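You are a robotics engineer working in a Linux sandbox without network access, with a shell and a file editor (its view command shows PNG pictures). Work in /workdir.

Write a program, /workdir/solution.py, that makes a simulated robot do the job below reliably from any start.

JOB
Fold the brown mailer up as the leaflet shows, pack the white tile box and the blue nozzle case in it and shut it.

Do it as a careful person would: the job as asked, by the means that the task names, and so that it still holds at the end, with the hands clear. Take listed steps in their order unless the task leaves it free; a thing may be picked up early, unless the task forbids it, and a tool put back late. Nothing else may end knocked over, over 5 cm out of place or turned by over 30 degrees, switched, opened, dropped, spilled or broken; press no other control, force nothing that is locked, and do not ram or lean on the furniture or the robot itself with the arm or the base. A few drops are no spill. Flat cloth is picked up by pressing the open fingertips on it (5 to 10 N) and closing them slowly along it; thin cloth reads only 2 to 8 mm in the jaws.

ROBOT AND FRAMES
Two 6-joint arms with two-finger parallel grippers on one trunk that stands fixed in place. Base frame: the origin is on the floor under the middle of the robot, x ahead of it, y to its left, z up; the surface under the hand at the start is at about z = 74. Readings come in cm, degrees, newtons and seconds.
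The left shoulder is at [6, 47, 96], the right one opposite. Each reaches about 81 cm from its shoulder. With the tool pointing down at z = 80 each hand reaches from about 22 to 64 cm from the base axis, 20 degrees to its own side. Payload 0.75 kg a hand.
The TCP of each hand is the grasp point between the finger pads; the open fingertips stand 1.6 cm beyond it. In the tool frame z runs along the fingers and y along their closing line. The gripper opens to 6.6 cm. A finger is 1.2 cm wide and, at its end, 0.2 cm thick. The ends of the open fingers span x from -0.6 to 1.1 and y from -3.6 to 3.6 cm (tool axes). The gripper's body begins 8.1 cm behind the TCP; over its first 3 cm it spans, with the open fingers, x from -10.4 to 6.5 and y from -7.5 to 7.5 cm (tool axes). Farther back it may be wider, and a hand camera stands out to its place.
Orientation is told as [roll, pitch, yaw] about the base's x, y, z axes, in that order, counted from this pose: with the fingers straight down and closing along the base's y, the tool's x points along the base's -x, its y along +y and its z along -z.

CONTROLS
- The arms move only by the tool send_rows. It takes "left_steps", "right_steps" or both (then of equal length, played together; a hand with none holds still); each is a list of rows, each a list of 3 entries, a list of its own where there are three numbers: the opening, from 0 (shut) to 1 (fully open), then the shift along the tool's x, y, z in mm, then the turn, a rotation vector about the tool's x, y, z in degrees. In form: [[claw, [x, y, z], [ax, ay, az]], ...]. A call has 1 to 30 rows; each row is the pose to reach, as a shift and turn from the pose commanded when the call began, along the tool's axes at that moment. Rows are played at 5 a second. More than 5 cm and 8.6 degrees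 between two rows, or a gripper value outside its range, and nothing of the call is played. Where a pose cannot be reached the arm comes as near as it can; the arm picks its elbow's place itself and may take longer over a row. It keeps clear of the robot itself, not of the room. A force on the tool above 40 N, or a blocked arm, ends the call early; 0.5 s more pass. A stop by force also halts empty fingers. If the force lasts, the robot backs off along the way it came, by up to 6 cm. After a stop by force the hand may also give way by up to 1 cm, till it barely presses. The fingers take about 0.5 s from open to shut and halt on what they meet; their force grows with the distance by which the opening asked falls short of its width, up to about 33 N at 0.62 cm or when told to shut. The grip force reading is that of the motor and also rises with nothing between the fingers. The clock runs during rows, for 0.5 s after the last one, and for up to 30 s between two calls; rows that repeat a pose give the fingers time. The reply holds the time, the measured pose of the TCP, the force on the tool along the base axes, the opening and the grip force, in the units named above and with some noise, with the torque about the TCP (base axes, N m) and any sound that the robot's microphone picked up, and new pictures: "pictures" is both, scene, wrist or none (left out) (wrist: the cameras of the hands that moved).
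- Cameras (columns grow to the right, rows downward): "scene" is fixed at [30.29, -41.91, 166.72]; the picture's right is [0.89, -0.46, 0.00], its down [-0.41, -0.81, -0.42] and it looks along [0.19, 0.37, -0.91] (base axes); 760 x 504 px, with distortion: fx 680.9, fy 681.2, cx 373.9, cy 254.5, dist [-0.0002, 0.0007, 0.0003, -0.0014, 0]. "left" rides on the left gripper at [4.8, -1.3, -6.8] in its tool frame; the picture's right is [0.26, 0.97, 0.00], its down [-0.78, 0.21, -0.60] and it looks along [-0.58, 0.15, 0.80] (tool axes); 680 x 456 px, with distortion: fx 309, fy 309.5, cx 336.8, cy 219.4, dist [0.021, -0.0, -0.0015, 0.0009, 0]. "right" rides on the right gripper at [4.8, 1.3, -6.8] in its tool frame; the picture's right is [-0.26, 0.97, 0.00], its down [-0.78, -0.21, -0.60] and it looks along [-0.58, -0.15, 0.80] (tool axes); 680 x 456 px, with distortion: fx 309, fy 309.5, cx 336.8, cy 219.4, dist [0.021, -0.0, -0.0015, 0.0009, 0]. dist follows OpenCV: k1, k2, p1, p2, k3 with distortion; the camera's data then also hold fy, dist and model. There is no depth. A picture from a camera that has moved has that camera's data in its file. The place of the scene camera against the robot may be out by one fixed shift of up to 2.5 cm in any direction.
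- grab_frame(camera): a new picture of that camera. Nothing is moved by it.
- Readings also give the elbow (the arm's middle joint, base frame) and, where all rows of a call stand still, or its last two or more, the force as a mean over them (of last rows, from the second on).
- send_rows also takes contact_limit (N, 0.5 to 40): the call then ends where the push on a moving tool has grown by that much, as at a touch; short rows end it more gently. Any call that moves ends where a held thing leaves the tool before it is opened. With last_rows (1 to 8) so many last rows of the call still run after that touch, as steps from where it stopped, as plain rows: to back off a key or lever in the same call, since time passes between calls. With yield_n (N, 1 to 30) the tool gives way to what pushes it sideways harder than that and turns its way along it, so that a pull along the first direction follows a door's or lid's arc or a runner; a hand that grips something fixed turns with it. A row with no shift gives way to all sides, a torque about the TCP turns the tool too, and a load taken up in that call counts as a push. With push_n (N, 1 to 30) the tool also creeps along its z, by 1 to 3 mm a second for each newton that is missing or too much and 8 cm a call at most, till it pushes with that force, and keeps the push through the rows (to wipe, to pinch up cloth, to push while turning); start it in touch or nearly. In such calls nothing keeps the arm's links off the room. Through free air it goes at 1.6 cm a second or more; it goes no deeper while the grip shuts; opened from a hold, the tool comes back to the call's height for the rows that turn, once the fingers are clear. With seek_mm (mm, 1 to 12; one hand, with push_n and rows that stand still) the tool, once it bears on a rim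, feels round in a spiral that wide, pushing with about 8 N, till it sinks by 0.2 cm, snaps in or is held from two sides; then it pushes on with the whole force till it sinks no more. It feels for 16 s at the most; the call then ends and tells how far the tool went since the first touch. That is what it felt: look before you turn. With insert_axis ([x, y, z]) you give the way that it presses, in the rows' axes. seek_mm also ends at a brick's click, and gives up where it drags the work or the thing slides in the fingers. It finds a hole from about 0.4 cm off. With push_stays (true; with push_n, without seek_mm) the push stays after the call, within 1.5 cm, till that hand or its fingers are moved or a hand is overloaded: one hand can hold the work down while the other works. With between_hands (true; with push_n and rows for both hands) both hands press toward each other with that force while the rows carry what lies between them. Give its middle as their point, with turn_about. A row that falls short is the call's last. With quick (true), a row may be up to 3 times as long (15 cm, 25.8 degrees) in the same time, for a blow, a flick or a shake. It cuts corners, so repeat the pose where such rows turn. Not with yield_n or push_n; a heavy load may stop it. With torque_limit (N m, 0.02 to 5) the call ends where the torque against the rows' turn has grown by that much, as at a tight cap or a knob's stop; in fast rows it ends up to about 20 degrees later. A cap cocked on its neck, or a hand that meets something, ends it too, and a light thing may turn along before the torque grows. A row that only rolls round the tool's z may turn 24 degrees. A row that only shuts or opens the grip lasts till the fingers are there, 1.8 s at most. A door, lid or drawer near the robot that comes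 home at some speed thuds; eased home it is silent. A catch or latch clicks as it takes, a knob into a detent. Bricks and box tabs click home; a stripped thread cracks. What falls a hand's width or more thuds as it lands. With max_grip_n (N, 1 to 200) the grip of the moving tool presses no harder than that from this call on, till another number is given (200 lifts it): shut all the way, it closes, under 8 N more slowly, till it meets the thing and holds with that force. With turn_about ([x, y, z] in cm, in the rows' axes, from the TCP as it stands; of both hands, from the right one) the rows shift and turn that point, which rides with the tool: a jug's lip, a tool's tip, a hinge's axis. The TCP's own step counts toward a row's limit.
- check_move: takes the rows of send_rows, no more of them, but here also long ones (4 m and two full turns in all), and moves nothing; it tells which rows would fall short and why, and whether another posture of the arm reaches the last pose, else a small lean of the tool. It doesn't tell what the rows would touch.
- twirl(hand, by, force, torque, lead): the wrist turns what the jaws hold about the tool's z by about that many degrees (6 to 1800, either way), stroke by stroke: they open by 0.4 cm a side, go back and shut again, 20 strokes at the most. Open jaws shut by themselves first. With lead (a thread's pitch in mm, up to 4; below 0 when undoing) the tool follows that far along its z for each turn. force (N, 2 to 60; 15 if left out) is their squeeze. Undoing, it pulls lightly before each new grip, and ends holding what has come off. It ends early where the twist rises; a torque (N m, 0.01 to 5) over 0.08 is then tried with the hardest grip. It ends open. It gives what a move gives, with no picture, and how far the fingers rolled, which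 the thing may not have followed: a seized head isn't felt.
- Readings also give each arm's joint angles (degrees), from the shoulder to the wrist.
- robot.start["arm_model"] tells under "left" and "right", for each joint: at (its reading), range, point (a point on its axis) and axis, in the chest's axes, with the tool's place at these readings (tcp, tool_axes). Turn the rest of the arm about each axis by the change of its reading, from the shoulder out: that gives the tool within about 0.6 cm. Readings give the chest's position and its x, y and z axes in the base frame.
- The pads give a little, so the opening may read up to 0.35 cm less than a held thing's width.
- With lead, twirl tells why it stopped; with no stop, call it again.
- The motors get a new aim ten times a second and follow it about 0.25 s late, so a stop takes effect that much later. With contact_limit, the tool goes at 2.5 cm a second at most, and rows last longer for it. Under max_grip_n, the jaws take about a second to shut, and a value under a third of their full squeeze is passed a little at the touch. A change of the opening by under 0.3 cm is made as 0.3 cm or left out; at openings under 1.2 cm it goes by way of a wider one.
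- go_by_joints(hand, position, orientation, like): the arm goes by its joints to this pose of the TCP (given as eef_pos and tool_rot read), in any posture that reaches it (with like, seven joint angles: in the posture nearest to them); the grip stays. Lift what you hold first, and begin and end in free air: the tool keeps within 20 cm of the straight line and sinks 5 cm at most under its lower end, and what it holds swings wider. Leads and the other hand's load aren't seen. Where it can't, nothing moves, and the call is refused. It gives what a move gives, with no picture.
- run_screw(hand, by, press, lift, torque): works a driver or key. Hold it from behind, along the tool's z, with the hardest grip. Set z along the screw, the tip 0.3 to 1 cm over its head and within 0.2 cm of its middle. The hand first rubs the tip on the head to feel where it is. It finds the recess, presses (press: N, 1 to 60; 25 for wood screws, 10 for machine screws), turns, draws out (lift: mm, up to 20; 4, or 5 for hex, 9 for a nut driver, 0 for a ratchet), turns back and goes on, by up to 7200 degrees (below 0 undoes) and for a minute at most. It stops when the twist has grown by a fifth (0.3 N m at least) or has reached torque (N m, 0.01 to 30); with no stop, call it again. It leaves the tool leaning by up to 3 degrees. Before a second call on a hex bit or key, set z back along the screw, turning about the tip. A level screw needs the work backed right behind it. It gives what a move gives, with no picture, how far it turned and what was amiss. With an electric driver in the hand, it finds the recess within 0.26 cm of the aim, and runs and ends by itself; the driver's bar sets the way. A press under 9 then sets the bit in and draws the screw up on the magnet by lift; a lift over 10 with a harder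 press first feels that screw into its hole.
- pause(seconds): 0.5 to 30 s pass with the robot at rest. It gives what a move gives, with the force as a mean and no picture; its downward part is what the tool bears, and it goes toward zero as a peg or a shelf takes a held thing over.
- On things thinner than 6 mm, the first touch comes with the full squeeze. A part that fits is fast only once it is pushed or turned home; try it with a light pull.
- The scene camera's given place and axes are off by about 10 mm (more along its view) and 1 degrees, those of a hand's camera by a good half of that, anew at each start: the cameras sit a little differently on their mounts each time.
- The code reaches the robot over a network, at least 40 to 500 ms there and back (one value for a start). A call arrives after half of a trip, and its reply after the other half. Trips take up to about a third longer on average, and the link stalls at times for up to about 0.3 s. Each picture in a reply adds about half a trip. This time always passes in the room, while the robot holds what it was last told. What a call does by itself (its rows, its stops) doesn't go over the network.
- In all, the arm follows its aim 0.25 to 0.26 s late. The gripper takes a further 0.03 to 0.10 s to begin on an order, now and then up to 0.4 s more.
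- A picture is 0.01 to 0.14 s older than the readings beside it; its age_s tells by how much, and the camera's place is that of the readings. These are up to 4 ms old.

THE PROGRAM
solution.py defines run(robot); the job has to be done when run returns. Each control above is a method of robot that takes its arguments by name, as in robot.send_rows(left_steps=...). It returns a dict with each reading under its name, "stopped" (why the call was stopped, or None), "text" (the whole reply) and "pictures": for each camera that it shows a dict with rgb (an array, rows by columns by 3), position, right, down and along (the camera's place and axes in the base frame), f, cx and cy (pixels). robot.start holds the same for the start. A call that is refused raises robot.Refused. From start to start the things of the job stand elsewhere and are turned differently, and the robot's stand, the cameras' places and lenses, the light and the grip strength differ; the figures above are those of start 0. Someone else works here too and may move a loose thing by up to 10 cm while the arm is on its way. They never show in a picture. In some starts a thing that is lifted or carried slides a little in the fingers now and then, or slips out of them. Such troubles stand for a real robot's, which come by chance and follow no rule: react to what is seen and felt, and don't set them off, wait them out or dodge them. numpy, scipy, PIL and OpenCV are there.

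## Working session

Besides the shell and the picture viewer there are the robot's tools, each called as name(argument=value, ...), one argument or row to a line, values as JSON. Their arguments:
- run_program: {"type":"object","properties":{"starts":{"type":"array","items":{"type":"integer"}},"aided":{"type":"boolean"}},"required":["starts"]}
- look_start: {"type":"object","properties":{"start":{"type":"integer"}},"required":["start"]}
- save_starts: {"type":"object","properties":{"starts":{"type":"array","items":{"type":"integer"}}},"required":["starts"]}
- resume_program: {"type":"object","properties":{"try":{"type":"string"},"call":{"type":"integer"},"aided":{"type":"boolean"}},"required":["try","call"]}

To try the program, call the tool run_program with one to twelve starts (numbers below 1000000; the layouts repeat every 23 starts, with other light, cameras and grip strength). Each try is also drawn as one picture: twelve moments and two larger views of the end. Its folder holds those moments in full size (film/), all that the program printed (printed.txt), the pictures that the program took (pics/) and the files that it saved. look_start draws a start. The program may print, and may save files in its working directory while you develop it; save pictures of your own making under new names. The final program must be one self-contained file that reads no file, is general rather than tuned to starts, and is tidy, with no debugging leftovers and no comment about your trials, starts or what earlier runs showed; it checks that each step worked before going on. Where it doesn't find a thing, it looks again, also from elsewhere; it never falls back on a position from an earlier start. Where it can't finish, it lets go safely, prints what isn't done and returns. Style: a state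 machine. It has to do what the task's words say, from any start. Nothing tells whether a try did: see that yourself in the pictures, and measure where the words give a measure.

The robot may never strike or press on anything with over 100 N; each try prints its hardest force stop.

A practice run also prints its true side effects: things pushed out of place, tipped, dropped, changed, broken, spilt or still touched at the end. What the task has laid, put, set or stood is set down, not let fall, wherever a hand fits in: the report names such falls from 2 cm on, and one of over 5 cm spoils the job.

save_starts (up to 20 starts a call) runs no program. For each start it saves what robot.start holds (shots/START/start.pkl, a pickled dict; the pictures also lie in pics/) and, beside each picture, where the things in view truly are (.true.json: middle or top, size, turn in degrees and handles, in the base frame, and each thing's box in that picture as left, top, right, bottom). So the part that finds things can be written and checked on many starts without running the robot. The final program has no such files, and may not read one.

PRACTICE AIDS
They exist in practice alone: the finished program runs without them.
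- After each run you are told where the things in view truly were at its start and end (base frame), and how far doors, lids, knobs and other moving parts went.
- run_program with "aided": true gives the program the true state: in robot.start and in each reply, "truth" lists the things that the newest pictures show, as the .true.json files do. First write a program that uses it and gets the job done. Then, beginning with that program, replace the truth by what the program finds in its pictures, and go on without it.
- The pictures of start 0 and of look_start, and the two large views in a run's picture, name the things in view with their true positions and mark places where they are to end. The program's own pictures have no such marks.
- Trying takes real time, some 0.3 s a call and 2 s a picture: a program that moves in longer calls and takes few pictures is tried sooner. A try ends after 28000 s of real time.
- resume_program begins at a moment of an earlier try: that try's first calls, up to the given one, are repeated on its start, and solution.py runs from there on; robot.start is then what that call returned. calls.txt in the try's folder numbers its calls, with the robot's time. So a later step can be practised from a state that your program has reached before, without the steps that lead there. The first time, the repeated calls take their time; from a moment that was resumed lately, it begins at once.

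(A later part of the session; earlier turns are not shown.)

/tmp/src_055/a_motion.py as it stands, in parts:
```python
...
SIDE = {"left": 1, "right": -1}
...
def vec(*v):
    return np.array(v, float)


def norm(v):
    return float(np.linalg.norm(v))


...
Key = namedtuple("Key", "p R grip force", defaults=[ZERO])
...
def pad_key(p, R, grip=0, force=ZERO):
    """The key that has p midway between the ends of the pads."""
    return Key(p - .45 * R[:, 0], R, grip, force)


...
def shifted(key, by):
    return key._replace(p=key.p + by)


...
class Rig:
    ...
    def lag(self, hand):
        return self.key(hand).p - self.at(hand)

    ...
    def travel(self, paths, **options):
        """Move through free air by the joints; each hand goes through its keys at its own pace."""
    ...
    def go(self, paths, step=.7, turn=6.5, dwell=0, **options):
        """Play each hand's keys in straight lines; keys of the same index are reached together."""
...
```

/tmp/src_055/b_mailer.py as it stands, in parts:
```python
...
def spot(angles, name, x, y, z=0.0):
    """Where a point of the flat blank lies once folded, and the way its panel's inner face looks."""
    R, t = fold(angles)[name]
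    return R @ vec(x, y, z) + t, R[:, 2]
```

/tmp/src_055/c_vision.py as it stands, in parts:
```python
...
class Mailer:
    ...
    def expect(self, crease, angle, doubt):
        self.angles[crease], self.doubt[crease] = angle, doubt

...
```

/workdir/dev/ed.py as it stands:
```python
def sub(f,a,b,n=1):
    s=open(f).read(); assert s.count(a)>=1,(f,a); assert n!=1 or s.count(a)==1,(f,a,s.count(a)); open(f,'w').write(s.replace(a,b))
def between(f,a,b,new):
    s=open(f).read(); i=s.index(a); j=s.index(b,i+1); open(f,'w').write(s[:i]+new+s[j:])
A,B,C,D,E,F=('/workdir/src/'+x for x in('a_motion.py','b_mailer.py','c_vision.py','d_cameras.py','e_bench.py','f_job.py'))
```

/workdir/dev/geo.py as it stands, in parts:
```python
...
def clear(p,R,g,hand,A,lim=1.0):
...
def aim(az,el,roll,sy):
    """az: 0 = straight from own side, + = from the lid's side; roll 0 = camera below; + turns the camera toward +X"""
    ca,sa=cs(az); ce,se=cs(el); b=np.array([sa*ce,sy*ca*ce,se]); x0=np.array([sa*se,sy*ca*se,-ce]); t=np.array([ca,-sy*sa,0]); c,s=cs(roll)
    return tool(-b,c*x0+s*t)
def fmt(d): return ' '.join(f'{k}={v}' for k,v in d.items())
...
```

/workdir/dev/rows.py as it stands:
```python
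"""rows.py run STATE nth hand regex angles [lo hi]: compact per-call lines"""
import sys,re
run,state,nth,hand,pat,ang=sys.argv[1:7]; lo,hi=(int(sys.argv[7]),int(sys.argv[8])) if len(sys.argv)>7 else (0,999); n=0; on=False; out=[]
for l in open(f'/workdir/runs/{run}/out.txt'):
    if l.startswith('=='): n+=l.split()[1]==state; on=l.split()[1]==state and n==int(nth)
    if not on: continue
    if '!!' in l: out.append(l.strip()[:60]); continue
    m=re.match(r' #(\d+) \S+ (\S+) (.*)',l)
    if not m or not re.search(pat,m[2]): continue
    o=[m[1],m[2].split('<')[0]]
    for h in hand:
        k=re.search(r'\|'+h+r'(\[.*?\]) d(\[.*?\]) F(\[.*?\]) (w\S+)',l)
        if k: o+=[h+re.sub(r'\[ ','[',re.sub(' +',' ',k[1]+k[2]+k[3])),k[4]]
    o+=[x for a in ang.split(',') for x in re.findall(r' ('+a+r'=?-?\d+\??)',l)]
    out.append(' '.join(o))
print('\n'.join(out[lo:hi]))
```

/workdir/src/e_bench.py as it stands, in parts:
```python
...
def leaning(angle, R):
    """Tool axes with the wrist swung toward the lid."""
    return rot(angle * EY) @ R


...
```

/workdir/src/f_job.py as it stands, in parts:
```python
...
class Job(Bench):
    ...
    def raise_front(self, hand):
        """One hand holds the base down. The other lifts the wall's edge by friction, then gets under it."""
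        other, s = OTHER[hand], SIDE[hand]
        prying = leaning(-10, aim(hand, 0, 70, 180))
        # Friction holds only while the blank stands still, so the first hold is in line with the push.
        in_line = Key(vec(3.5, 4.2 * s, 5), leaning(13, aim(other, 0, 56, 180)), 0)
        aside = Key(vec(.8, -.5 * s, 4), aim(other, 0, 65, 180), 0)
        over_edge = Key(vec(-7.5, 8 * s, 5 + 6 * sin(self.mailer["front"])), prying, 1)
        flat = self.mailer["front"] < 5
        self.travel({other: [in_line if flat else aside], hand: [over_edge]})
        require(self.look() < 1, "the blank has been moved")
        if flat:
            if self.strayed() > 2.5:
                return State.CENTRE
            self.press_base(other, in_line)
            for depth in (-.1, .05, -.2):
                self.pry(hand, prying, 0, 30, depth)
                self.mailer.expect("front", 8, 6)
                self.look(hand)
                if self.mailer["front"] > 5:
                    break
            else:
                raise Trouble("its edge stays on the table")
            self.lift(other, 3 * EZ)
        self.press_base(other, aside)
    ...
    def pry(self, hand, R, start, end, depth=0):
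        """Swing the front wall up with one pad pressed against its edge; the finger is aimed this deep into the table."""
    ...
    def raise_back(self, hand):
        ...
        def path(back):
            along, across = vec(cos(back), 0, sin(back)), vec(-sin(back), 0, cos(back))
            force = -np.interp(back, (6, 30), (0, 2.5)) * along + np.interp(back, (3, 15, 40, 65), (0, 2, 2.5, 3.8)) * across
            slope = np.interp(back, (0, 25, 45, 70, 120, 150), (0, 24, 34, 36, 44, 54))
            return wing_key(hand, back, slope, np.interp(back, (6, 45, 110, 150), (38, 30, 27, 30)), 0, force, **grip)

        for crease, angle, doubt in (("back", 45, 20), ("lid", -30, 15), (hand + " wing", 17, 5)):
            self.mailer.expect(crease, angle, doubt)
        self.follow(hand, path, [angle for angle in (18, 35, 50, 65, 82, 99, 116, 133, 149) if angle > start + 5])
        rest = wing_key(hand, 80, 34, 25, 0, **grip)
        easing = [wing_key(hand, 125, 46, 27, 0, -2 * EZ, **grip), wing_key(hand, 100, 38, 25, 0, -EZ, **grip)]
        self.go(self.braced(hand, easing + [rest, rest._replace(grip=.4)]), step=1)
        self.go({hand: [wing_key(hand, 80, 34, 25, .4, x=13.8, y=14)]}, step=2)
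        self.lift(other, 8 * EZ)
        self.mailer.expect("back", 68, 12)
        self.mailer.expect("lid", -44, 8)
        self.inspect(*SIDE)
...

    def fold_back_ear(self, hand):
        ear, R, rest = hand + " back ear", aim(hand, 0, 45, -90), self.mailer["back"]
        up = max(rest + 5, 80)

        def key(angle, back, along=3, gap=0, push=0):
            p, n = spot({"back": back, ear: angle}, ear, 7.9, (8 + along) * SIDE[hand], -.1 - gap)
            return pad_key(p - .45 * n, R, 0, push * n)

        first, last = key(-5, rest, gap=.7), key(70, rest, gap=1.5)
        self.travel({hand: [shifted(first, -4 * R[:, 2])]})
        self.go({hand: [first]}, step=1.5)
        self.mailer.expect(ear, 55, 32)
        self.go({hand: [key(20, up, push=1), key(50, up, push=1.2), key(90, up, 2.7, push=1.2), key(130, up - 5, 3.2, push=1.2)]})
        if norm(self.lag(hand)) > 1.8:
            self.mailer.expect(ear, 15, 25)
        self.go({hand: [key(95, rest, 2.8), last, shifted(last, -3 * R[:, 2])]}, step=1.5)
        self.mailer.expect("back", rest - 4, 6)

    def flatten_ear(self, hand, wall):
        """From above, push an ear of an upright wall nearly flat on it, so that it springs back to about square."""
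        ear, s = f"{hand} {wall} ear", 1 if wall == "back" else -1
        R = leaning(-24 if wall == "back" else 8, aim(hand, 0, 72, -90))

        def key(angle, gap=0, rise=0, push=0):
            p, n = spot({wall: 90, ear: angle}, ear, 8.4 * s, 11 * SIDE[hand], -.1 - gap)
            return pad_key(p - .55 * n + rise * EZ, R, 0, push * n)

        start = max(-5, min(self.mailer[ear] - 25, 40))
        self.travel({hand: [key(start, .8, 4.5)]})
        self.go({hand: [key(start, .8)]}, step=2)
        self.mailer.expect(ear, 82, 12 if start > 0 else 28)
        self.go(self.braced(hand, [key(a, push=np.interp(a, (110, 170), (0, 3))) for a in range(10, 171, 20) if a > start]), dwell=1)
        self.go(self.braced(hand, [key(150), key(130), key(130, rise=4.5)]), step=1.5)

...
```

```bash
cd /workdir; grep '^==\|^LOOK\|TROUBLE\|!!' runs/056_start0/out.txt | cut -c1-200;  python3 dev/rows.py 056_start0 BACK 1 l 'follow|raise_back' B,L,lW 2>&1 | tail -14
```

```text
== FRONT #89 139s 19:22 
LOOK #91 p0 raise_front:250  err[-0.4 -0. ] -0 mis[0]  (0.1s)
LOOK #102 p1 raise_front:258 r err[-0.4 -0.1] -1 mis[0, 0] F=-1/0 (0.2s)
LOOK #109 p3 raise_front:258 r err[-0.4 -0. ] -0 mis[0, 0] F=2/3 (0.2s)
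LOOK #118 p5 raise_front:258 r err[-0.4 -0.1] -0 mis[0, 0] F=8/9 (0.2s)
LOOK #123 p7 raise_front:265 r err[-0.3  0. ] -1 mis[0, 0] F=8/9 (0.2s)
== BACK #134 215s 19:25 F=86
LOOK #142 p9 raise_back:337  err[-0.3 -0. ] -1 tilt2 mis[0] F=66/68 B=5/2 L=0/1 lW=6/3 (0.1s)
LOOK #164 p10 inspect:125<raise_back:365 lr err[-0.3 -0. ] 0 mis[0, 0, 1] F=68 B=72 L=-45/-45 lW=17/17 (0.9s)
== RIGHT_EARS #164 267s 19:28 F=68? B=73? L=-45 lW=17
LOOK #166 p13 take_wall:167<fold_ears:389  err[-0.3 -0. ] -0 mis[0] F=68/68 B=72/73 L=-45/-45 lW=18/17 (0.1s)
LOOK #180 p14 inspect:125<fold_ears:395 r err[-0.3 -0. ] -0 mis[0, 0] F=88/88 B=72/72 L=-45/-45 lW=19/17 rFE=80/92! rBE=2 (0.5s)
LOOK #187 p16 inspect:125<fold_ears:395 r err[-0.4 -0.1] -0 mis[0, 0] F=89/89 B=73/73 L=-45/-45 lW=19/17 rFE=79/92! rBE=15 (0.5s)
LOOK #194 p18 inspect:125<fold_ears:395 r err[-0.3 -0. ] -0 mis[0, 0] F=89/90 B=73/73 L=-45/-45 lW=18/17 rFE=79/92! rBE=3 (0.6s)
TROUBLE an ear still stands out at ['<lambda>:58', 'fold_ears:398']
LOOK #202 p20 inspect:125<let_go:100 lr err[-0.3 -0. ] -0 mis[0, 0, 1] F=68 B=70 L=-44/-45 lW=19/17 rFE=92/92 rBE=4/4 (1.6s)
== RIGHT_EARS #202 338s 19:32 rFE=92 rBE=4 F=68? B=70? L=-45 lW=17
LOOK #204 p23 take_wall:167<fold_ears:389  err[-0.3 -0. ] -0 mis[0] F=68/68 B=70/70 L=-44/-45 lW=20/17 rFE=92/92 rBE=3/4 (0.1s)
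LOOK #210 p24 take_wall:178<fold_ears:389  err[-0.3 -0. ] -1 mis[0] F=86/86 B=68/69 L=-44/-45 lW=20/17 rFE=92/92 rBE=2 (0.1s)
LOOK #217 p25 inspect:125<fold_ears:395 r err[-0.3  0. ] -0 mis[0, 0] F=88/88 B=73/73 L=-44/-44 lW=19/17 rFE=92/92 rBE=8 (0.3s)
LOOK #224 p27 inspect:125<fold_ears:395 r err[-0.3  0. ] 0 mis[0, 0] F=88/89 B=73/73 L=-43/-43 lW=18/17 rFE=91/92 rBE=8 (0.6s)
LOOK #231 p29 inspect:125<fold_ears:395 r err[-0.4  0. ] -0 mis[0, 0] F=89/89 B=73/73 L=-43/-43 lW=18/17 rFE=90/92 rBE=8 (0.6s)
TROUBLE an ear still stands out at ['<lambda>:58', 'fold_ears:398']
LOOK #239 p31 inspect:125<let_go:100 lr err[-0.4 -0.1] -1 mis[0, 1, 1] F=68 B=70 L=-43/-43 lW=18/17 rFE=95/92 rBE=8/8 (1.9s)
== RIGHT_EARS #239 404s 19:36 rFE=92 rBE=8 F=68? B=70? L=-43 lW=17
LOOK #241 p34 take_wall:167<fold_ears:389  err[-0.4 -0.1] -1 mis[0] F=68/68 B=70/70 L=-42/-43 lW=19/17 rFE=95/92 rBE=8/8 (0.1s)
LOOK #251 p35 inspect:125<fold_ears:395 r err[-0.3  0. ] -0 mis[0, 0] F=90/90 B=73/73 L=-43/-43 lW=18/17 rFE=95/92 rBE=15 (0.6s)
LOOK #258 p37 inspect:125<fold_ears:395 r err[-0.3 -0. ] -1 mis[0, 0] F=90/90 B=73/73 L=-43/-43 lW=18/17 rFE=95/92 rBE=10 (0.5s)
LOOK #265 p39 inspect:125<fold_ears:395 r err[-0.3 -0. ] -0 mis[0, 0] F=90/90 B=73/73 L=-43/-44 lW=18/17 rFE=94/92 rBE=10 (0.4s)
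TROUBLE an ear still stands out at ['<lambda>:58', 'fold_ears:398']
LOOK #273 p41 inspect:125<let_go:100 lr err[-0.4 -0. ] -0 mis[0, 0, 1] F=68 B=70 L=-44/-44 lW=16/17 rFE=95/92 rBE=10/10 (2.2s)
== RIGHT_EARS #273 466s 19:40 rFE=92 rBE=10 F=68? B=70? L=-44 lW=17
LOOK #275 p44 take_wall:167<fold_ears:389  err[-0.4  0. ] -0 mis[0] F=68/68 B=70/70 L=-44/-44 lW=17/17 rFE=95/92 rBE=10/10 (0.1s)
LOOK #281 p45 take_wall:178<fold_ears:389  err[-0.3 -0. ] -1 mis[0] F=90/86 B=68/68 L=-44/-44 lW=18/17 rFE=95/92 rBE=10 (0.1s)
LOOK #288 p46 inspect:125<fold_ears:395 r err[-0.3  0. ] -1 mis[0, 0] F=87/87 B=73/73 L=-44/-45 lW=18/17 rFE=94/92 rBE=15 (0.6s)
LOOK #295 p48 inspect:125<fold_ears:395 r err[-0.3  0.1] -0 mis[0, 0] F=86/87 B=59/59 L=-45/-45 lW=18/17 rFE=94/92 rBE=55/60 (0.6s)
== LEFT_EARS #295 508s 19:42 rFE=92 rBE=60 F=87 B=59 L=-45 lW=17
LOOK #297 p50 take_wall:167<fold_ears:389  err[-0.3 -0. ] -0 mis[0] F=86/87 B=59/59 L=-45 lW=19/17 rFE=94/92 rBE=55/60 (0.1s)
LOOK #313 p51 inspect:125<fold_ears:395 l err[-0.3 -0.1] -0 mis[0, 0] F=90/90 B=72/72 L=-44/-44 lFE=88/92 lBE=49/48 lW=16/17 rFE=94/92 rBE=59/60 (0.7s)
== LEFT_SIDE #313 548s 19:44 rFE=92 rBE=60 lFE=92 F=90 B=72 L=-44 lBE=48 lW=17
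  !! 331 ['heard: click']
LOOK #336 p53 inspect:125<fold_side:464 l err[-0.3 -0. ] -0 mis[3, 0] F=91/91 B=57/56 L=-45 lFE=88/89 lBE=49/89! lW=16 lO=90/90 lP=85/80 lI=95/99 rFE=94/92 rBE=59/60 (0.2s)
== SQUARE #336 589s 19:46 rFE=92 rBE=60 F=91 B=56 lI=99 lP=80 L=-44? lW=17?
LOOK #353 p55 inspect:125<square_back:515 l err[-0.3 -0. ] -0 mis[0, 0] F=91/90 B=89/89 L=-46 lW=18/18 lP=90/78! lI=90/101! rFE=94/92 rBE=59/60 (0.3s)
== END #358 625.7s RIGHT_SIDE tries {'FRONT': 2, 'RIGHT_EARS': 4} rFE=92 rBE=60 F=90 B=89 lP=84 L=-46? lW=18 cpu 21 rss 135 19:49
148 follow:380 l[12.1 8.7 6.2][-0.2 0.2 0.1][17 -6 -10] w0.18 B=35 L=-2 lW=32
149 follow:380 l[10.8 8.7 7.5][-0.2 0.2 0.1][18 -6 -8] w0.18 B=49 L=-9 lW=29
150 follow:380 l[9.3 8.7 8.5][-0.3 0.1 0.2][18 -5 -7] w0.22 B=63 L=-20 lW=28
151 follow:380 l[7.4 8.7 9.2][-0.4 0.1 0.2][14 -4 -5] w0.22 B=81 L=-36 lW=27
152 follow:380 l[5.8 8.7 9.3][-0.1 0.1 0.3][14 -4 -3] w0.22 B=95 L=-47 lW=26
153 follow:380 l[4.3 8.7 9.1][0.3 0.1 0.5][11 -2 -1] w0.22 B=108 L=-57 lW=26
154 follow:380 l[2.1 8.6 7.8][-0.1 0.1 0. ][2 4 10] w0.18 B=133 L=-82 lW=26
155 follow:380 l[1.4 8.7 7.5][0.6 0.1 0.9][3 2 14] w0.18 B=139 L=-84 lW=28
156 follow:380 l[1.3 8.6 7.2][0.4 0.1 0.6][3 -1 13] w0.18 B=141 L=-87 lW=28
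157 follow:380 l[1.1 8.6 7.1][0.3 0.1 0.5][2 2 10] w0.18 B=143 L=-89 lW=28
158 raise_back:360 l[8.2 8.5 8.8][-0. -0.1 0.1][-7 5 4] w2.66 B=76 L=-46 lW=17
159 raise_back:361 l[6.3 13.2 10.5][-0.3 -0.1 0.2][9 -5 -8] w2.66 B=73 L=-45 lW=17
160 raise_back:362 B=73 L=-45 lW=17
161 inspect:124 l[3.2 14.6 18.9][0.3 0.4 -0.1][0 0 -7] w6.59 B=73? L=-45 lW=17
```

```bash
cd /workdir; sed -n '1,36p' runs/056_start0/out.txt | cut -c1-200 | grep -v LOOK; echo; grep 'fold_back_ear' runs/056_start0/out.txt | sed -E 's/ rFE=[0-9?]+| lW=[0-9?]+//g' | cut -c1-170 | awk 'NR<=8 || NR>36'
```

```text
== FRONT #89 139s 19:22 
 #90 146s raise_front:249 |l[ 3.8 -4.2  5.2] d[0.3 0.  0.2] F[-12  12   4] w0.0 |r[-7.3 -8.3  4.9] d[ 0.2 -0.3 -0.1] F[ 6 11 -6] w6.59 |err[-0.4 -0. ] -0 
 #92 147s press_base:141<raise_front:254 |l[ 4.  -4.3  3.8] d[ 0.5 -0.1  0.6] F[-3  4  4] w0.0 |err[-0.4 -0. ] -0 
 #93 149s press_base:142<raise_front:254 |l[ 3.8 -4.   0.3] d[0.3 0.2 0. ] F[-6  4 21] w0.0 |err[-0.4 -0. ] -0 
 #94 150s pry:289<raise_front:256 |r[-7.8 -5.5  1.3] d[ 0.2 -0.3 -0.1] F[-5 -7  4] w6.59 |err[-0.4 -0. ] -0 
 #95 152s pry:290<raise_front:256 |r[-7.7 -5.3  1.4] d[ 0.3 -0.   0. ] F[ 0  1 -6] w6.59 |err[-0.4 -0. ] -0 
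 #96 153s pry:290<raise_front:256 |r[-8.1 -5.2  1.5] d[-0.1 -0.   0.1] F[ 1  0 -6] w6.59 |err[-0.4 -0. ] -0 
 #97 154s pry:291<raise_front:256 |r[-7.9 -5.   0.7] d[-0.   0.2  0.2] F[ -6 -10   9] w6.59 |err[-0.4 -0. ] -0 
 #98 156s pry:292<raise_front:256 |l[ 3.6 -4.   0.3] d[0.1 0.2 0. ] F[ 17 -10  17] w0.07 |r[-7.3 -5.1  0.7] d[0.1 0.2 0.2] F[-15  -8  15] w6.62 |err[-0.4 -0. ] -0 
 #99 160s pry:295<raise_front:256 |l[ 3.4 -4.   0.4] d[-0.1  0.2  0.1] F[11 -3 21] w0.0 |r[-7.1 -5.2  3.1] d[-0.4  0.1 -0.3] F[-11   2  -9] w6.59 |err[-0.4 -0. ] -1 tilt3 F=15
 #100 162s pry:298<raise_front:256 |l[ 3.4 -4.   0.3] d[-0.1  0.2  0. ] F[ 3 -4 24] w0.0 |r[-7.9 -5.2  3.4] d[-0. -0.  0.] F[ 6 11 -6] w6.59 |err[-0.4 -0. ] -1 
 #103 164s pry:289<raise_front:256 |r[-8.1 -5.2  1.4] d[-0.1  0.   0. ] F[-1 -3  4] w6.59 |err[-0.4 -0.1] -1 
 #104 165s pry:291<raise_front:256 |r[-7.9 -5.2  0.7] d[0.1 0.  0.3] F[-4 -6 12] w6.59 |err[-0.4 -0.1] -1 
 #105 167s pry:292<raise_front:256 |l[ 3.3 -4.   0.3] d[-0.1  0.2  0. ] F[ 9 -2 19] w0.0 |r[-7.3 -5.1  0.7] d[0.1 0.1 0.3] F[-15  -9  17] w6.62 |err[-0.4 -0.1] -1 
 #106 171s pry:295<raise_front:256 |l[ 3.2 -4.   0.3] d[-0.2  0.2  0.1] F[10 -1 21] w0.0 |r[-7.  -5.2  2.9] d[-0.4  0.  -0.5] F[-10  -1 -10] w6.59 |err[-0.5  0. ] -1 tilt2 F=17
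 #107 173s pry:298<raise_front:256 |l[ 3.3 -4.   0.3] d[-0.2  0.2  0. ] F[-5  4 25] w0.0 |r[-8.  -5.2  3.4] d[-0.1  0.1  0. ] F[ 6 10 -6] w6.59 |err[-0.5  0. ] -1 F=3
 #110 175s pry:289<raise_front:256 |r[-8.3 -5.3  1.2] d[-0.2 -0.  -0.2] F[-4 -6  5] w6.59 |err[-0.4 -0. ] -0 F=3
 #111 176s pry:290<raise_front:256 |r[-7.9 -5.2  1.4] d[0.2 0.1 0. ] F[ 5 10 -8] w6.59 |err[-0.4 -0. ] -0 F=3
 #112 177s pry:290<raise_front:256 |r[-8.  -5.2  1.4] d[-0.  0. -0.] F[ 4  6 -8] w6.59 |err[-0.4 -0. ] -0 F=3
 #113 179s pry:291<raise_front:256 |r[-8.  -5.3  0.7] d[-0.  -0.1  0.1] F[-5 -6  8] w6.59 |err[-0.4 -0. ] -0 F=3
 #114 181s pry:292<raise_front:256 |l[ 3.1 -3.9  0.3] d[-0.2  0.2  0. ] F[ 0 10 21] w0.0 |r[-7.3 -5.2  0.7] d[0.1 0.1 0.1] F[-19 -12   9] w6.62 |err[-0.4 -0. ] -0 F=2
 #115 184s pry:295<raise_front:256 |l[ 3.1 -3.9  0.3] d[-0.2  0.2  0. ] F[ 3  5 22] w0.0 |r[-6.7 -5.1  3.4] d[-0.   0.1 -0. ] F[-12  -1  -7] w6.59 |err[-0.4 -0. ] -0 F=28
 #116 186s pry:298<raise_front:256 |l[ 3.2 -4.   0.3] d[-0.1  0.2 -0. ] F[ 1 -3 24] w0.0 |r[-7.9 -5.   3.4] d[-0.   0.2  0.1] F[ 6 11 -7] w6.59 |err[-0.5 -0. ] -0 F=9
 #119 189s raise_front:263 |l[ 3.3 -4.1  3.1] d[ 0.1  0.  -0.2] F[ 13 -15  -7] w0.0 |err[-0.6  0.2] -1 F=9
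 #120 190s press_base:141<raise_front:264 |l[0.9 0.5 3.5] d[ 0.1 -0.   0.2] F[ 11 -14  -7] w0.0 |err[-0.6  0.2] -1 F=9
 #121 192s press_base:142<raise_front:264 |l[0.8 0.8 0.3] d[-0.   0.3 -0. ] F[-5  6 20] w0.0 |err[-0.6  0.2] -1 F=9
 #124 194s pry:289<raise_front:266 |r[-7.7 -4.6  1.7] d[0.1 0.2 0.3] F[-5 -7  5] w6.59 |err[-0.3  0. ] -1 F=9
 #125 195s pry:290<raise_front:266 |r[-7.7 -4.7  1.4] d[ 0.1  0.1 -0. ] F[1 2 4] w6.59 |err[-0.3  0. ] -1 F=9
 #126 196s pry:290<raise_front:266 |r[-7.8 -5.   1.3] d[-0.  -0.2 -0.1] F[ 5  6 -9] w6.59 |err[-0.3  0. ] -1 F=9
 #127 198s pry:290<raise_front:266 |r[-7.7 -4.9  1.5] d[ 0.1 -0.   0. ] F[ 4 10 -6] w6.59 |err[-0.3  0. ] -1 F=9
 #128 199s pry:291<raise_front:266 |r[-7.6 -4.9  0.7] d[ 0.1 -0.   0.3] F[-4 -6 12] w6.59 |err[-0.3  0. ] -1 F=9

 #170 282s fold_back_ear:409<fold_ears:392 |r[  8.  -13.5   5.8] d[0.4 0.2 0.2] F[1 1 5] w0.0 |err[-0.3  0.1] 1 F=88 B=70 L=-45?
 #171 283s fold_back_ear:410<fold_ears:392 |r[  8.  -10.6   3.1] d[0.3 0.2 0.4] F[-8 -5  6] w0.0 |err[-0.3  0.1] 1 F=88 B=70 L=-45
 #172 287s fold_back_ear:412<fold_ears:392 |r[ 6.1 -8.4  4.3] d[ 2.9 -1.9  0.3] F[ -5 -15   4] w0.0 |err[-1.1 -0.8] -5 tilt2 rBE=16 F=92 B=101 L=-45?
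 #173 289s fold_back_ear:415<fold_ears:392 |r[  4.5 -13.    6.3] d[0.4 0.2 0.3] F[ 9  5 -9] w0.0 |err[-0.4 -0.4] -0 rBE=2 F=91 B=73 L=-45?
 #181 305s fold_back_ear:409<fold_ears:392 |r[  8.2 -13.7   5.8] d[ 0.5 -0.   0.2] F[1 0 4] w0.0 |err[-0.3 -0. ] -0 rBE=2 F=88 B=72 L=-45?
 #182 306s fold_back_ear:410<fold_ears:392 |r[  8.1 -10.7   3. ] d[0.4 0.1 0.3] F[-8 -6  6] w0.0 |err[-0.3 -0. ] -0 rBE=2 F=88 B=72 L=-45?
 #183 310s fold_back_ear:412<fold_ears:392 |r[ 6.1 -8.4  4.3] d[ 2.9 -1.9  0.2] F[ -4 -15   5] w0.0 |err[-1.1 -0.7] -6 tilt2 rBE=17 F=90 B=101 L=-45?
 #184 312s fold_back_ear:415<fold_ears:392 |r[  4.6 -13.    6.2] d[0.4 0.2 0.2] F[ 8  6 -9] w0.0 |err[-0.5 -0.4] -2 rBE=3 F=89 B=73 L=-45?
 #282 487s fold_back_ear:409<fold_ears:392 |r[  8.3 -13.6   5.5] d[0.4 0.1 0.1] F[1 0 4] w0.0 |err[-0.3 -0. ] 0 rBE=10 F=86 B=68 L=-44?
 #283 488s fold_back_ear:410<fold_ears:392 |r[  8.3 -10.7   2.8] d[0.4 0.2 0.3] F[-7 -5  5] w0.0 |err[-0.3 -0. ] 0 rBE=10 F=86 B=68 L=-44?
 #284 492s fold_back_ear:412<fold_ears:392 |r[ 5.8 -8.2  4.2] d[ 2.7 -1.7  0.2] F[ -5 -14   6] w0.0 |err[-0.8 -0.7] -5 tilt2 rBE=33 F=90 B=92 L=-44
 #285 494s fold_back_ear:415<fold_ears:392 |r[  4.7 -13.    6.3] d[0.3 0.2 0.2] F[ 9  5 -8] w0.0 |err[-0.2 -0.3] -1 rBE=15 F=88 B=73 L=-44?
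 #289 499s fold_back_ear:409<fold_ears:392 |r[  7.9 -13.6   5.7] d[0.3 0.1 0.1] F[1 1 4] w0.0 |err[-0.3  0. ] -1 rBE=15 F=87 B=73 L=-45?
 #290 501s fold_back_ear:410<fold_ears:392 |r[  8.  -10.6   3. ] d[0.3 0.3 0.3] F[-8 -5  6] w0.0 |err[-0.3  0. ] -1 rBE=15 F=87 B=73 L=-45?
 #291 504s fold_back_ear:412<fold_ears:392 |r[ 3.7 -6.3  4.4] d[0.6 0.2 0.3] F[-8 -8  5] w0.0 |err[-0.4 -0.1] -1 rBE=120 F=87 B=59 L=-45
 #292 506s fold_back_ear:415<fold_ears:392 |r[  4.5 -13.    6.3] d[0.4 0.2 0.4] F[ 9  7 -8] w0.0 |err[-0.4 -0.1] -1 rBE=60 F=87 B=59 L=-45?
 #303 528s fold_back_ear:409<fold_ears:392 |l[ 8.1 13.7  5.1] d[-0.1 -0.   0.2] F[-6  3  4] w0.0 |err[-0.2 -0. ] -0 rBE=60 F=90 B=59 L=-45?
 #304 530s fold_back_ear:410<fold_ears:392 |l[ 8.8 11.5  2.4] d[0.6 0.6 0.3] F[-6  7  7] w0.0 |err[-0.3 -0. ] -0 rBE=60 F=90 B=53 L=-45 lBE=-7
 #305 533s fold_back_ear:412<fold_ears:392 |l[4.5 7.5 4.2] d[1.3 1.  0.1] F[-8 12  5] w0.0 |err[-0.7  0.4] 4 rBE=60 F=91 B=86 L=-44 lBE=96
 #306 535s fold_back_ear:415<fold_ears:392 |l[ 5.  13.3  6.3] d[-0.   0.1  0.1] F[ 9 -6 -8] w0.0 |err[-0.6  0.3] 3 rBE=60 F=91 B=74 L=-44? lBE=48
```

View /workdir/runs/056_start0/film.png

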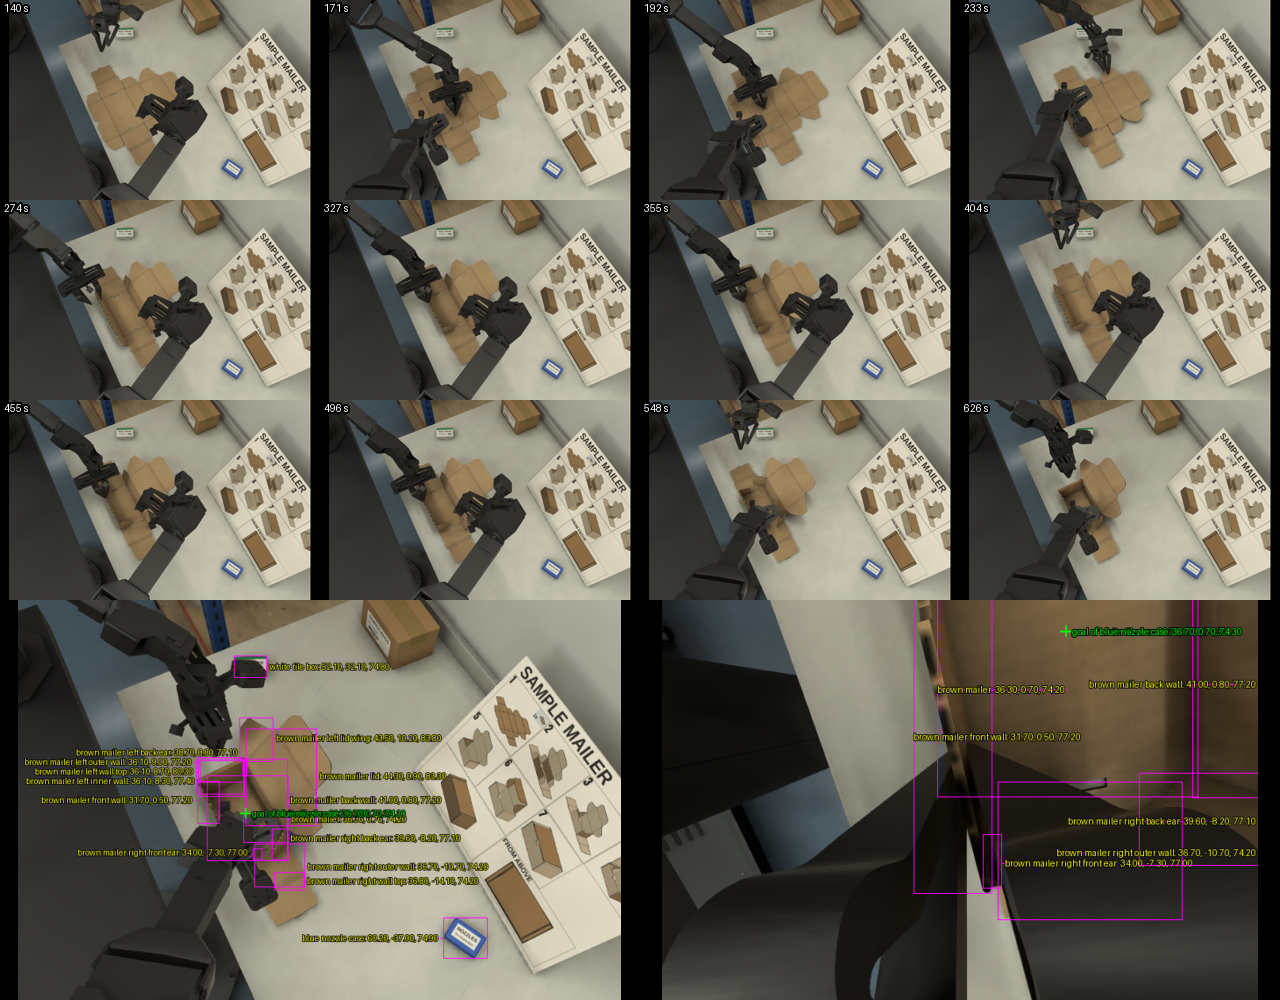

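```bash
cd /workdir; python3 dev/rows.py 056_start0 LEFT_SIDE 1 l 'fold_side|rock|latch' B,lBE,lO,lP,lI | tail -18; tail -3 runs/056_start0/calls.txt; sed -n 50,70p dev/geo.py; cat > /tmp/r.py <<'EOF'
import sys; sys.path.insert(0,'/workdir/dev')
import lab; from lab import *
import geo
print=builtins.print
hand='right'; ear='right back ear'
print('stall',geo.fmt(geo.clear(vec(6.1,-8.4,4.3),aim(hand,0,45,-90),0,hand,dict(B=101,L=-45,rBE=16,F=90),1.0)))
for el,az,x in((45,0,7.9),(36,0,6.7),(36,-8,6.7),(32,0,6.7)):
  R=aim(hand,az,el,-90); print(el,az,x)
  for rest in(58,72):
    for angle,back,along,gap in((-5,rest,3,.7),(20,rest+8,3,0),(50,rest+10,3,0),(90,rest+3,2.8,0),(130,rest-5,3.1,0)):
        p,n=spot({'back':back,ear:angle},ear,x,-(8+along),-.1-gap); k=pad_key(p-.45*n,R)
        c=geo.clear(k.p,R,0,hand,dict(B=back,L=-45,rBE=max(0,angle),F=90),1.6)
        print('   ',rest,angle,k.p.round(1),geo.fmt({a:b for a,b in c.items() if 'tip' not in a}))
EOF
python3 /tmp/r.py
```

```text
318 slip_under:372 B=71 lBE=48 lO=11 lP=7 lI=7
319 fold_side:460 l[0.5 17.2 5.3][0. -0. 0.1][-1 2 -9] w0.0 B=67 lBE=49 lO=28 lP=10 lI=9
320 fold_side:460 l[0.4 13.3 8.8][-0. 0.2 0.2][-1 2 -8] w0.0 B=56 lBE=64 lO=53 lP=9 lI=8
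321 fold_side:460 l[0.5 7.5 9.4][0. 0.2 0.2][-7 7 3] w0.0 B=55 lBE=89 lO=90 lP=8 lI=6
322 fold_side:460 l[0.5 9.4 7.4][0. 0.1 0.1][2 -2 5] w5.54 B=55 lBE=90 lO=90 lP=8 lI=7
323 fold_side:460 l[0.8 8.2 6.6][0.3 0.2 0.4][-8 9 5] w5.94 B=55 lBE=90 lO=90 lP=33 lI=12
324 fold_side:460 l[0.8 7.2 5.2][0.3 0. 0.4][-7 8 4] w5.65 B=55 lBE=90 lO=90 lP=74 lI=11
325 fold_side:460 l[0.7 6.7 4. ][0.3 -0.3 0.7][-8 7 5] w4.61 B=55 lBE=89 lO=89 lP=93 lI=25
326 fold_side:460 l[0.7 7. 3.4][0.3 -0.4 0.7][-7 8 4] w2.7 B=56 lBE=89 lO=89 lP=94 lI=56
327 rock:476 l[0.6 7.3 3.4][0.2 -0.6 0.5][-9 9 2] w1.69 B=56 lBE=89 lO=89 lP=92 lI=71
328 rock:476 l[0.6 7.6 3.5][0.2 -0. 0.6][5 -7 0] w1.12 B=56 lBE=89 lO=90 lP=70 lI=105
329 rock:476 l[0.6 7.4 3.6][0.2 -0.2 0.7][5 -8 0] w1.4 B=56 lBE=89 lO=90 lP=54 lI=117
330 rock:476 l[0.6 7.7 3.4][0.2 0.1 0.5][-10 14 10] w0.9 B=56 lBE=89 lO=90 lP=74 lI=106
!! 331 ['heard: click']
331 rock:476 l[0.7 7.7 3.4][0.2 -0.2 0.5][-10 14 2] w0.86 B=56 lBE=90 lO=90 lP=81 lI=100
332 latch:483 l[1. 8. 3.1][0.6 0. 0.2][9 -14 -6] w2.95 B=56 lBE=89 lO=90 lP=80 lI=99
333 latch:484 l[1. 8.1 9.7][0.5 0.1 0.3][0 -1 -7] w2.95 B=56 lBE=89 lO=90 lP=80 lI=99
334 inspect:124 l[3.1 14.8 18.9][0.2 0.6 -0.1][14 -8 -2] w6.59 B=56 lBE=89 lO=90 lP=80 lI=99
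356 622.1 s send_rows
357 623.9 s send_rows
358 625.7 s send_rows
        for n,(Q,t) in T.items():
            if n=='base' or (abs(Q[2,2]-1)<1e-6 and abs(t[2])<1e-6): continue
            U=(P-t)@Q; ij=np.clip(np.round((U[:,:2]+35)*10).astype(int),0,699); d=DT[n][ij[:,1],ij[:,0]]; dz=U[:,2]-.14
            D=np.hypot(d,np.maximum(np.abs(dz)-.14,0)); m=D.min()
            if m<lim:
                z=dz[d==0]
                if len(z) and z.min()<.14 and z.max()>-.14: m=-min(z.max()+.14,.14-z.min())
                out[k+'/'+n]=round(m,1)
    return out
def apart(a,b):
    from scipy.spatial import cKDTree
    P=np.vstack(list(cloud(*a,'left').values())); Q=np.vstack(list(cloud(*b,'right').values())); return round(cKDTree(P).query(Q)[0].min(),1)
def tool(z,x):
    z=unit(z); x=np.array(x,float); x=unit(x-z*(x@z)); return np.stack([x,np.cross(z,x),z],1)
_s=pickle.load(open('/workdir/shots/11/start.pkl','rb')); CH={h:Chain(_s['arm_model'][h]) for h in('left','right')}
def joints(h,p,R,q0=None,c=(32,0,74)):
    P=np.array(c)+p-1.6*R[:,2]
    if q0 is not None: return CH[h].ik(P,R,q0)
    best=None
    for j4 in(0,70,-70):
        for j7 in(0,110,-110):
stall f+/rW=-3.1 f-/rW=0.7
45 0 7.9
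    58 -5 [  8.2 -10.9   2. ] f+/rBE=-0.3 f+/rW=1.3 f-/rBE=0.1
    58 20 [  6.1 -11.1   3.3] f+/rBE=-0.6 f-/rBE=0.1
    58 50 [  4.6 -10.5   3.9] f+/rBE=0.2 f-/rBE=0.7
    58 90 [ 4.2 -8.7  4.3] f+/rBE=1.0 f-/rBE=1.5
    58 130 [ 4.8 -6.5  4.4] f+/rBE=0.9 f-/rBE=1.1
    72 -5 [  7.7 -10.9   2.7] f+/rBE=0.1 f+/rW=0.8 f-/rBE=0.3
    72 20 [  5.3 -11.1   3.4] f+/rBE=0.1 f-/rBE=0.1
    72 50 [  3.7 -10.5   3.6] f+/rBE=0.4 f-/rBE=0.7
    72 90 [ 3.2 -8.7  4. ] f+/rBE=1.0 f-/rBE=1.5
    72 130 [ 3.8 -6.5  4.2] f+/rBE=0.6 f-/rBE=0.9
36 0 6.7
    58 -5 [  7.6 -10.9   1. ] f+/rBE=-0.6 f-/table=1.2 f-/rBE=0.2 rail/table=0.6
    58 20 [  5.6 -11.1   2.2] f+/rBE=-0.5 f-/rBE=0.2
    58 50 [  4.1 -10.5   2.7] f+/rBE=0.3 f-/rBE=0.8
    58 90 [ 3.6 -8.7  3.3] f+/rBE=1.2
    58 130 [ 4.1 -6.5  3.5] f+/rBE=1.1 f-/rBE=1.2
    72 -5 [  7.3 -10.9   1.6] f+/rBE=-0.2 f-/rBE=0.4 rail/table=1.1
    72 20 [  5.1 -11.1   2.2] f+/rBE=-0.2 f-/rBE=0.2
    72 50 [  3.5 -10.5   2.4] f+/rBE=0.4 f-/rBE=0.9
    72 90 [ 2.9 -8.7  2.9] f+/rBE=1.2
    72 130 [ 3.3 -6.5  3.1] f+/rBE=0.8 f-/rBE=1.0
36 -8 6.7
    58 -5 [  7.6 -10.9   1. ] f+/rBE=-1.0 f-/table=1.2 f-/rBE=0.1 rail/table=0.6
    58 20 [  5.6 -11.1   2.2] f+/rBE=-0.6 f-/rBE=0.2
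    58 50 [  4.1 -10.5   2.7] f+/rBE=0.2 f-/rBE=0.7
    58 90 [ 3.6 -8.8  3.3] f+/rBE=1.1 f-/rBE=1.6
    58 130 [ 4.1 -6.6  3.5] f+/rBE=1.2 f-/rBE=1.4
    72 -5 [  7.3 -10.9   1.6] f+/rBE=-0.5 f-/rBE=0.2 rail/table=1.1
    72 20 [  5.1 -11.1   2.2] f+/rBE=-0.4 f-/rBE=0.1
    72 50 [  3.5 -10.5   2.4] f+/rBE=0.3 f-/rBE=0.7
    72 90 [ 2.9 -8.8  2.9] f+/rBE=1.1 f-/rBE=1.6
    72 130 [ 3.3 -6.6  3.1] f+/rBE=1.0 f-/rBE=1.2
32 0 6.7
    58 -5 [  7.6 -10.9   1. ] f+/rBE=-0.3 f-/table=1.1 f-/rBE=0.3 rail/table=-0.3
    58 20 [  5.6 -11.1   2.2] f+/rBE=-0.4 f-/rBE=0.3 rail/table=0.9
    58 50 [  4.1 -10.5   2.7] f+/rBE=0.5 f-/rBE=0.9 rail/table=1.4
    58 90 [ 3.6 -8.7  3.3] f+/rBE=1.3
    58 130 [ 4.1 -6.5  3.5] f+/rBE=1.1 f-/rBE=1.2
    72 -5 [  7.3 -10.9   1.6] f+/rBE=0.0 f-/rBE=0.4 rail/table=0.3
    72 20 [  5.1 -11.1   2.2] f+/rBE=-0.2 f-/rBE=0.2 rail/table=0.9
    72 50 [  3.5 -10.5   2.4] f+/rBE=0.5 f-/rBE=0.9 rail/table=1.1
    72 90 [ 2.9 -8.7  2.9] f+/rBE=1.3 rail/table=1.5
    72 130 [ 3.3 -6.5  3.1] f+/rBE=0.9 f-/rBE=1.0
```

```bash
cd /workdir; cat > /tmp/e.py <<'EOF'
import sys; sys.path.insert(0,'/workdir/dev')
from ed import *
sub(F,'Key(vec(3.5, 4.2 * s, 5), leaning(13, aim(other, 0, 56, 180))','Key(vec(1.6, 4.2 * s, 5), leaning(16, aim(other, 0, 56, 180))')
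sub(F,'self.pry(hand, prying, 0, 30, depth)','self.pry(hand, prying, 0, 33, depth)')
sub(F,'(0, 25, 45, 70, 120, 150), (0, 24, 34, 36, 44, 54))','(0, 25, 45, 70, 120, 158), (0, 24, 34, 36, 44, 56))')
sub(F,'(6, 45, 110, 150), (38, 30, 27, 30))','(6, 45, 110, 158), (38, 30, 27, 30))')
sub(F,'(18, 35, 50, 65, 82, 99, 116, 133, 149)','(18, 35, 50, 65, 82, 99, 116, 136, 157)')
sub(F,'np.interp(back, (3, 15, 40, 65), (0, 2, 2.5, 3.8))','np.interp(back, (3, 15, 40, 65, 110, 150), (0, 2, 2.5, 3.8, 4.2, 6))')
between(F,'    def fold_back_ear(self','    def flatten_ear(self','''    def fold_back_ear(self, hand):
        """Push a back ear round from the side, low enough for the fingers to pass under the lid's wing."""
        ear, R, rest = hand + " back ear", aim(hand, 0, 38, -90), self.mailer["back"]

        def key(angle, back, along=3, gap=0, push=0):
            x = np.interp(back, (55, 75), (7.5, 6.9))
            p, n = spot({"back": back, ear: angle}, ear, x, (8 + along) * SIDE[hand], -.1 - gap)
            return pad_key(p - .45 * n, R, 0, push * n)

        first, last = key(-5, rest, gap=.9), key(70, rest, gap=1.5)
        self.travel({hand: [shifted(first, -4 * R[:, 2])]})
        self.go({hand: [first]}, step=1.5)
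        self.mailer.expect(ear, 58, 32)
        self.go({hand: [key(20, 80, push=1), key(50, 80, push=1.2), key(90, 78, 2.7, push=1.2), key(130, 70, 3.2, push=1.2)]})
        if norm(self.lag(hand)) > 2:
            self.mailer.expect(ear, 15, 25)
        self.go({hand: [key(95, rest, 2.8), last, shifted(last, -3 * R[:, 2])]}, step=1.5)
        self.mailer.expect("back", min(rest, 63), 10)

''')
EOF
python3 /tmp/e.py; python3 dev/dry.py LEFT_SIDE 0 2 2>&1 | tail -30;  WP=36.3,-4,-3 python3 dev/dry.py LEFT_SIDE 0 2>&1 | tail -4; WP=34.5,2,3 python3 dev/dry.py LEFT_SIDE 0 2>&1 | tail -8; sed -i 's/ap<1.8/ap<2.5/' dev/dry.py;  python3 dev/dry.py BACK 0 | grep apart
```

```text
--- layout 0 blank [ 39.3 -17.6] -7 [array([43.8, 12. ]), array([ 60.2, -37. ])]
   park tile box [43.8 12. ] -> [56. 32.] left
   go pry:289<raise_front:256 apart 4.0 r:trunk=17.6
   end LEFT_SIDE t=305 workplace [35.3  0. ] 0
--- layout 2 blank [ 35.6 -19.1] 11 [array([44.7, 13.2]), array([ 57.6, -42.1])]
   park tile box [44.7 13.2] -> [52. 30.] left
   go pry:289<raise_front:256 apart 4.0 r:trunk=17.6
   end LEFT_SIDE t=305 workplace [35.3 -3. ] 0
== BACK 147s calls 45 pics 39
== RIGHT_EARS 202s calls 69 pics 43
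== LEFT_EARS 238s calls 82 pics 46
   end LEFT_SIDE t=279 workplace [36.3 -4. ] -3
   go pry:298<raise_front:256 apart 3.0 r:trunk=17.5
   go pry:289<raise_front:266 apart 3.3 r:trunk=17.4
   go pry:291<raise_front:266 apart 3.2 r:trunk=17.5
== BACK 150s calls 46 pics 39
== RIGHT_EARS 205s calls 70 pics 43
   PATH take_wall:166<fold_ears:389 apart 15.6 l:trunk=16.9
== LEFT_EARS 240s calls 83 pics 46
   end LEFT_SIDE t=281 workplace [34.5  2. ] 3
   go pry:289<raise_front:256 apart 4.0 r:trunk=17.6
```

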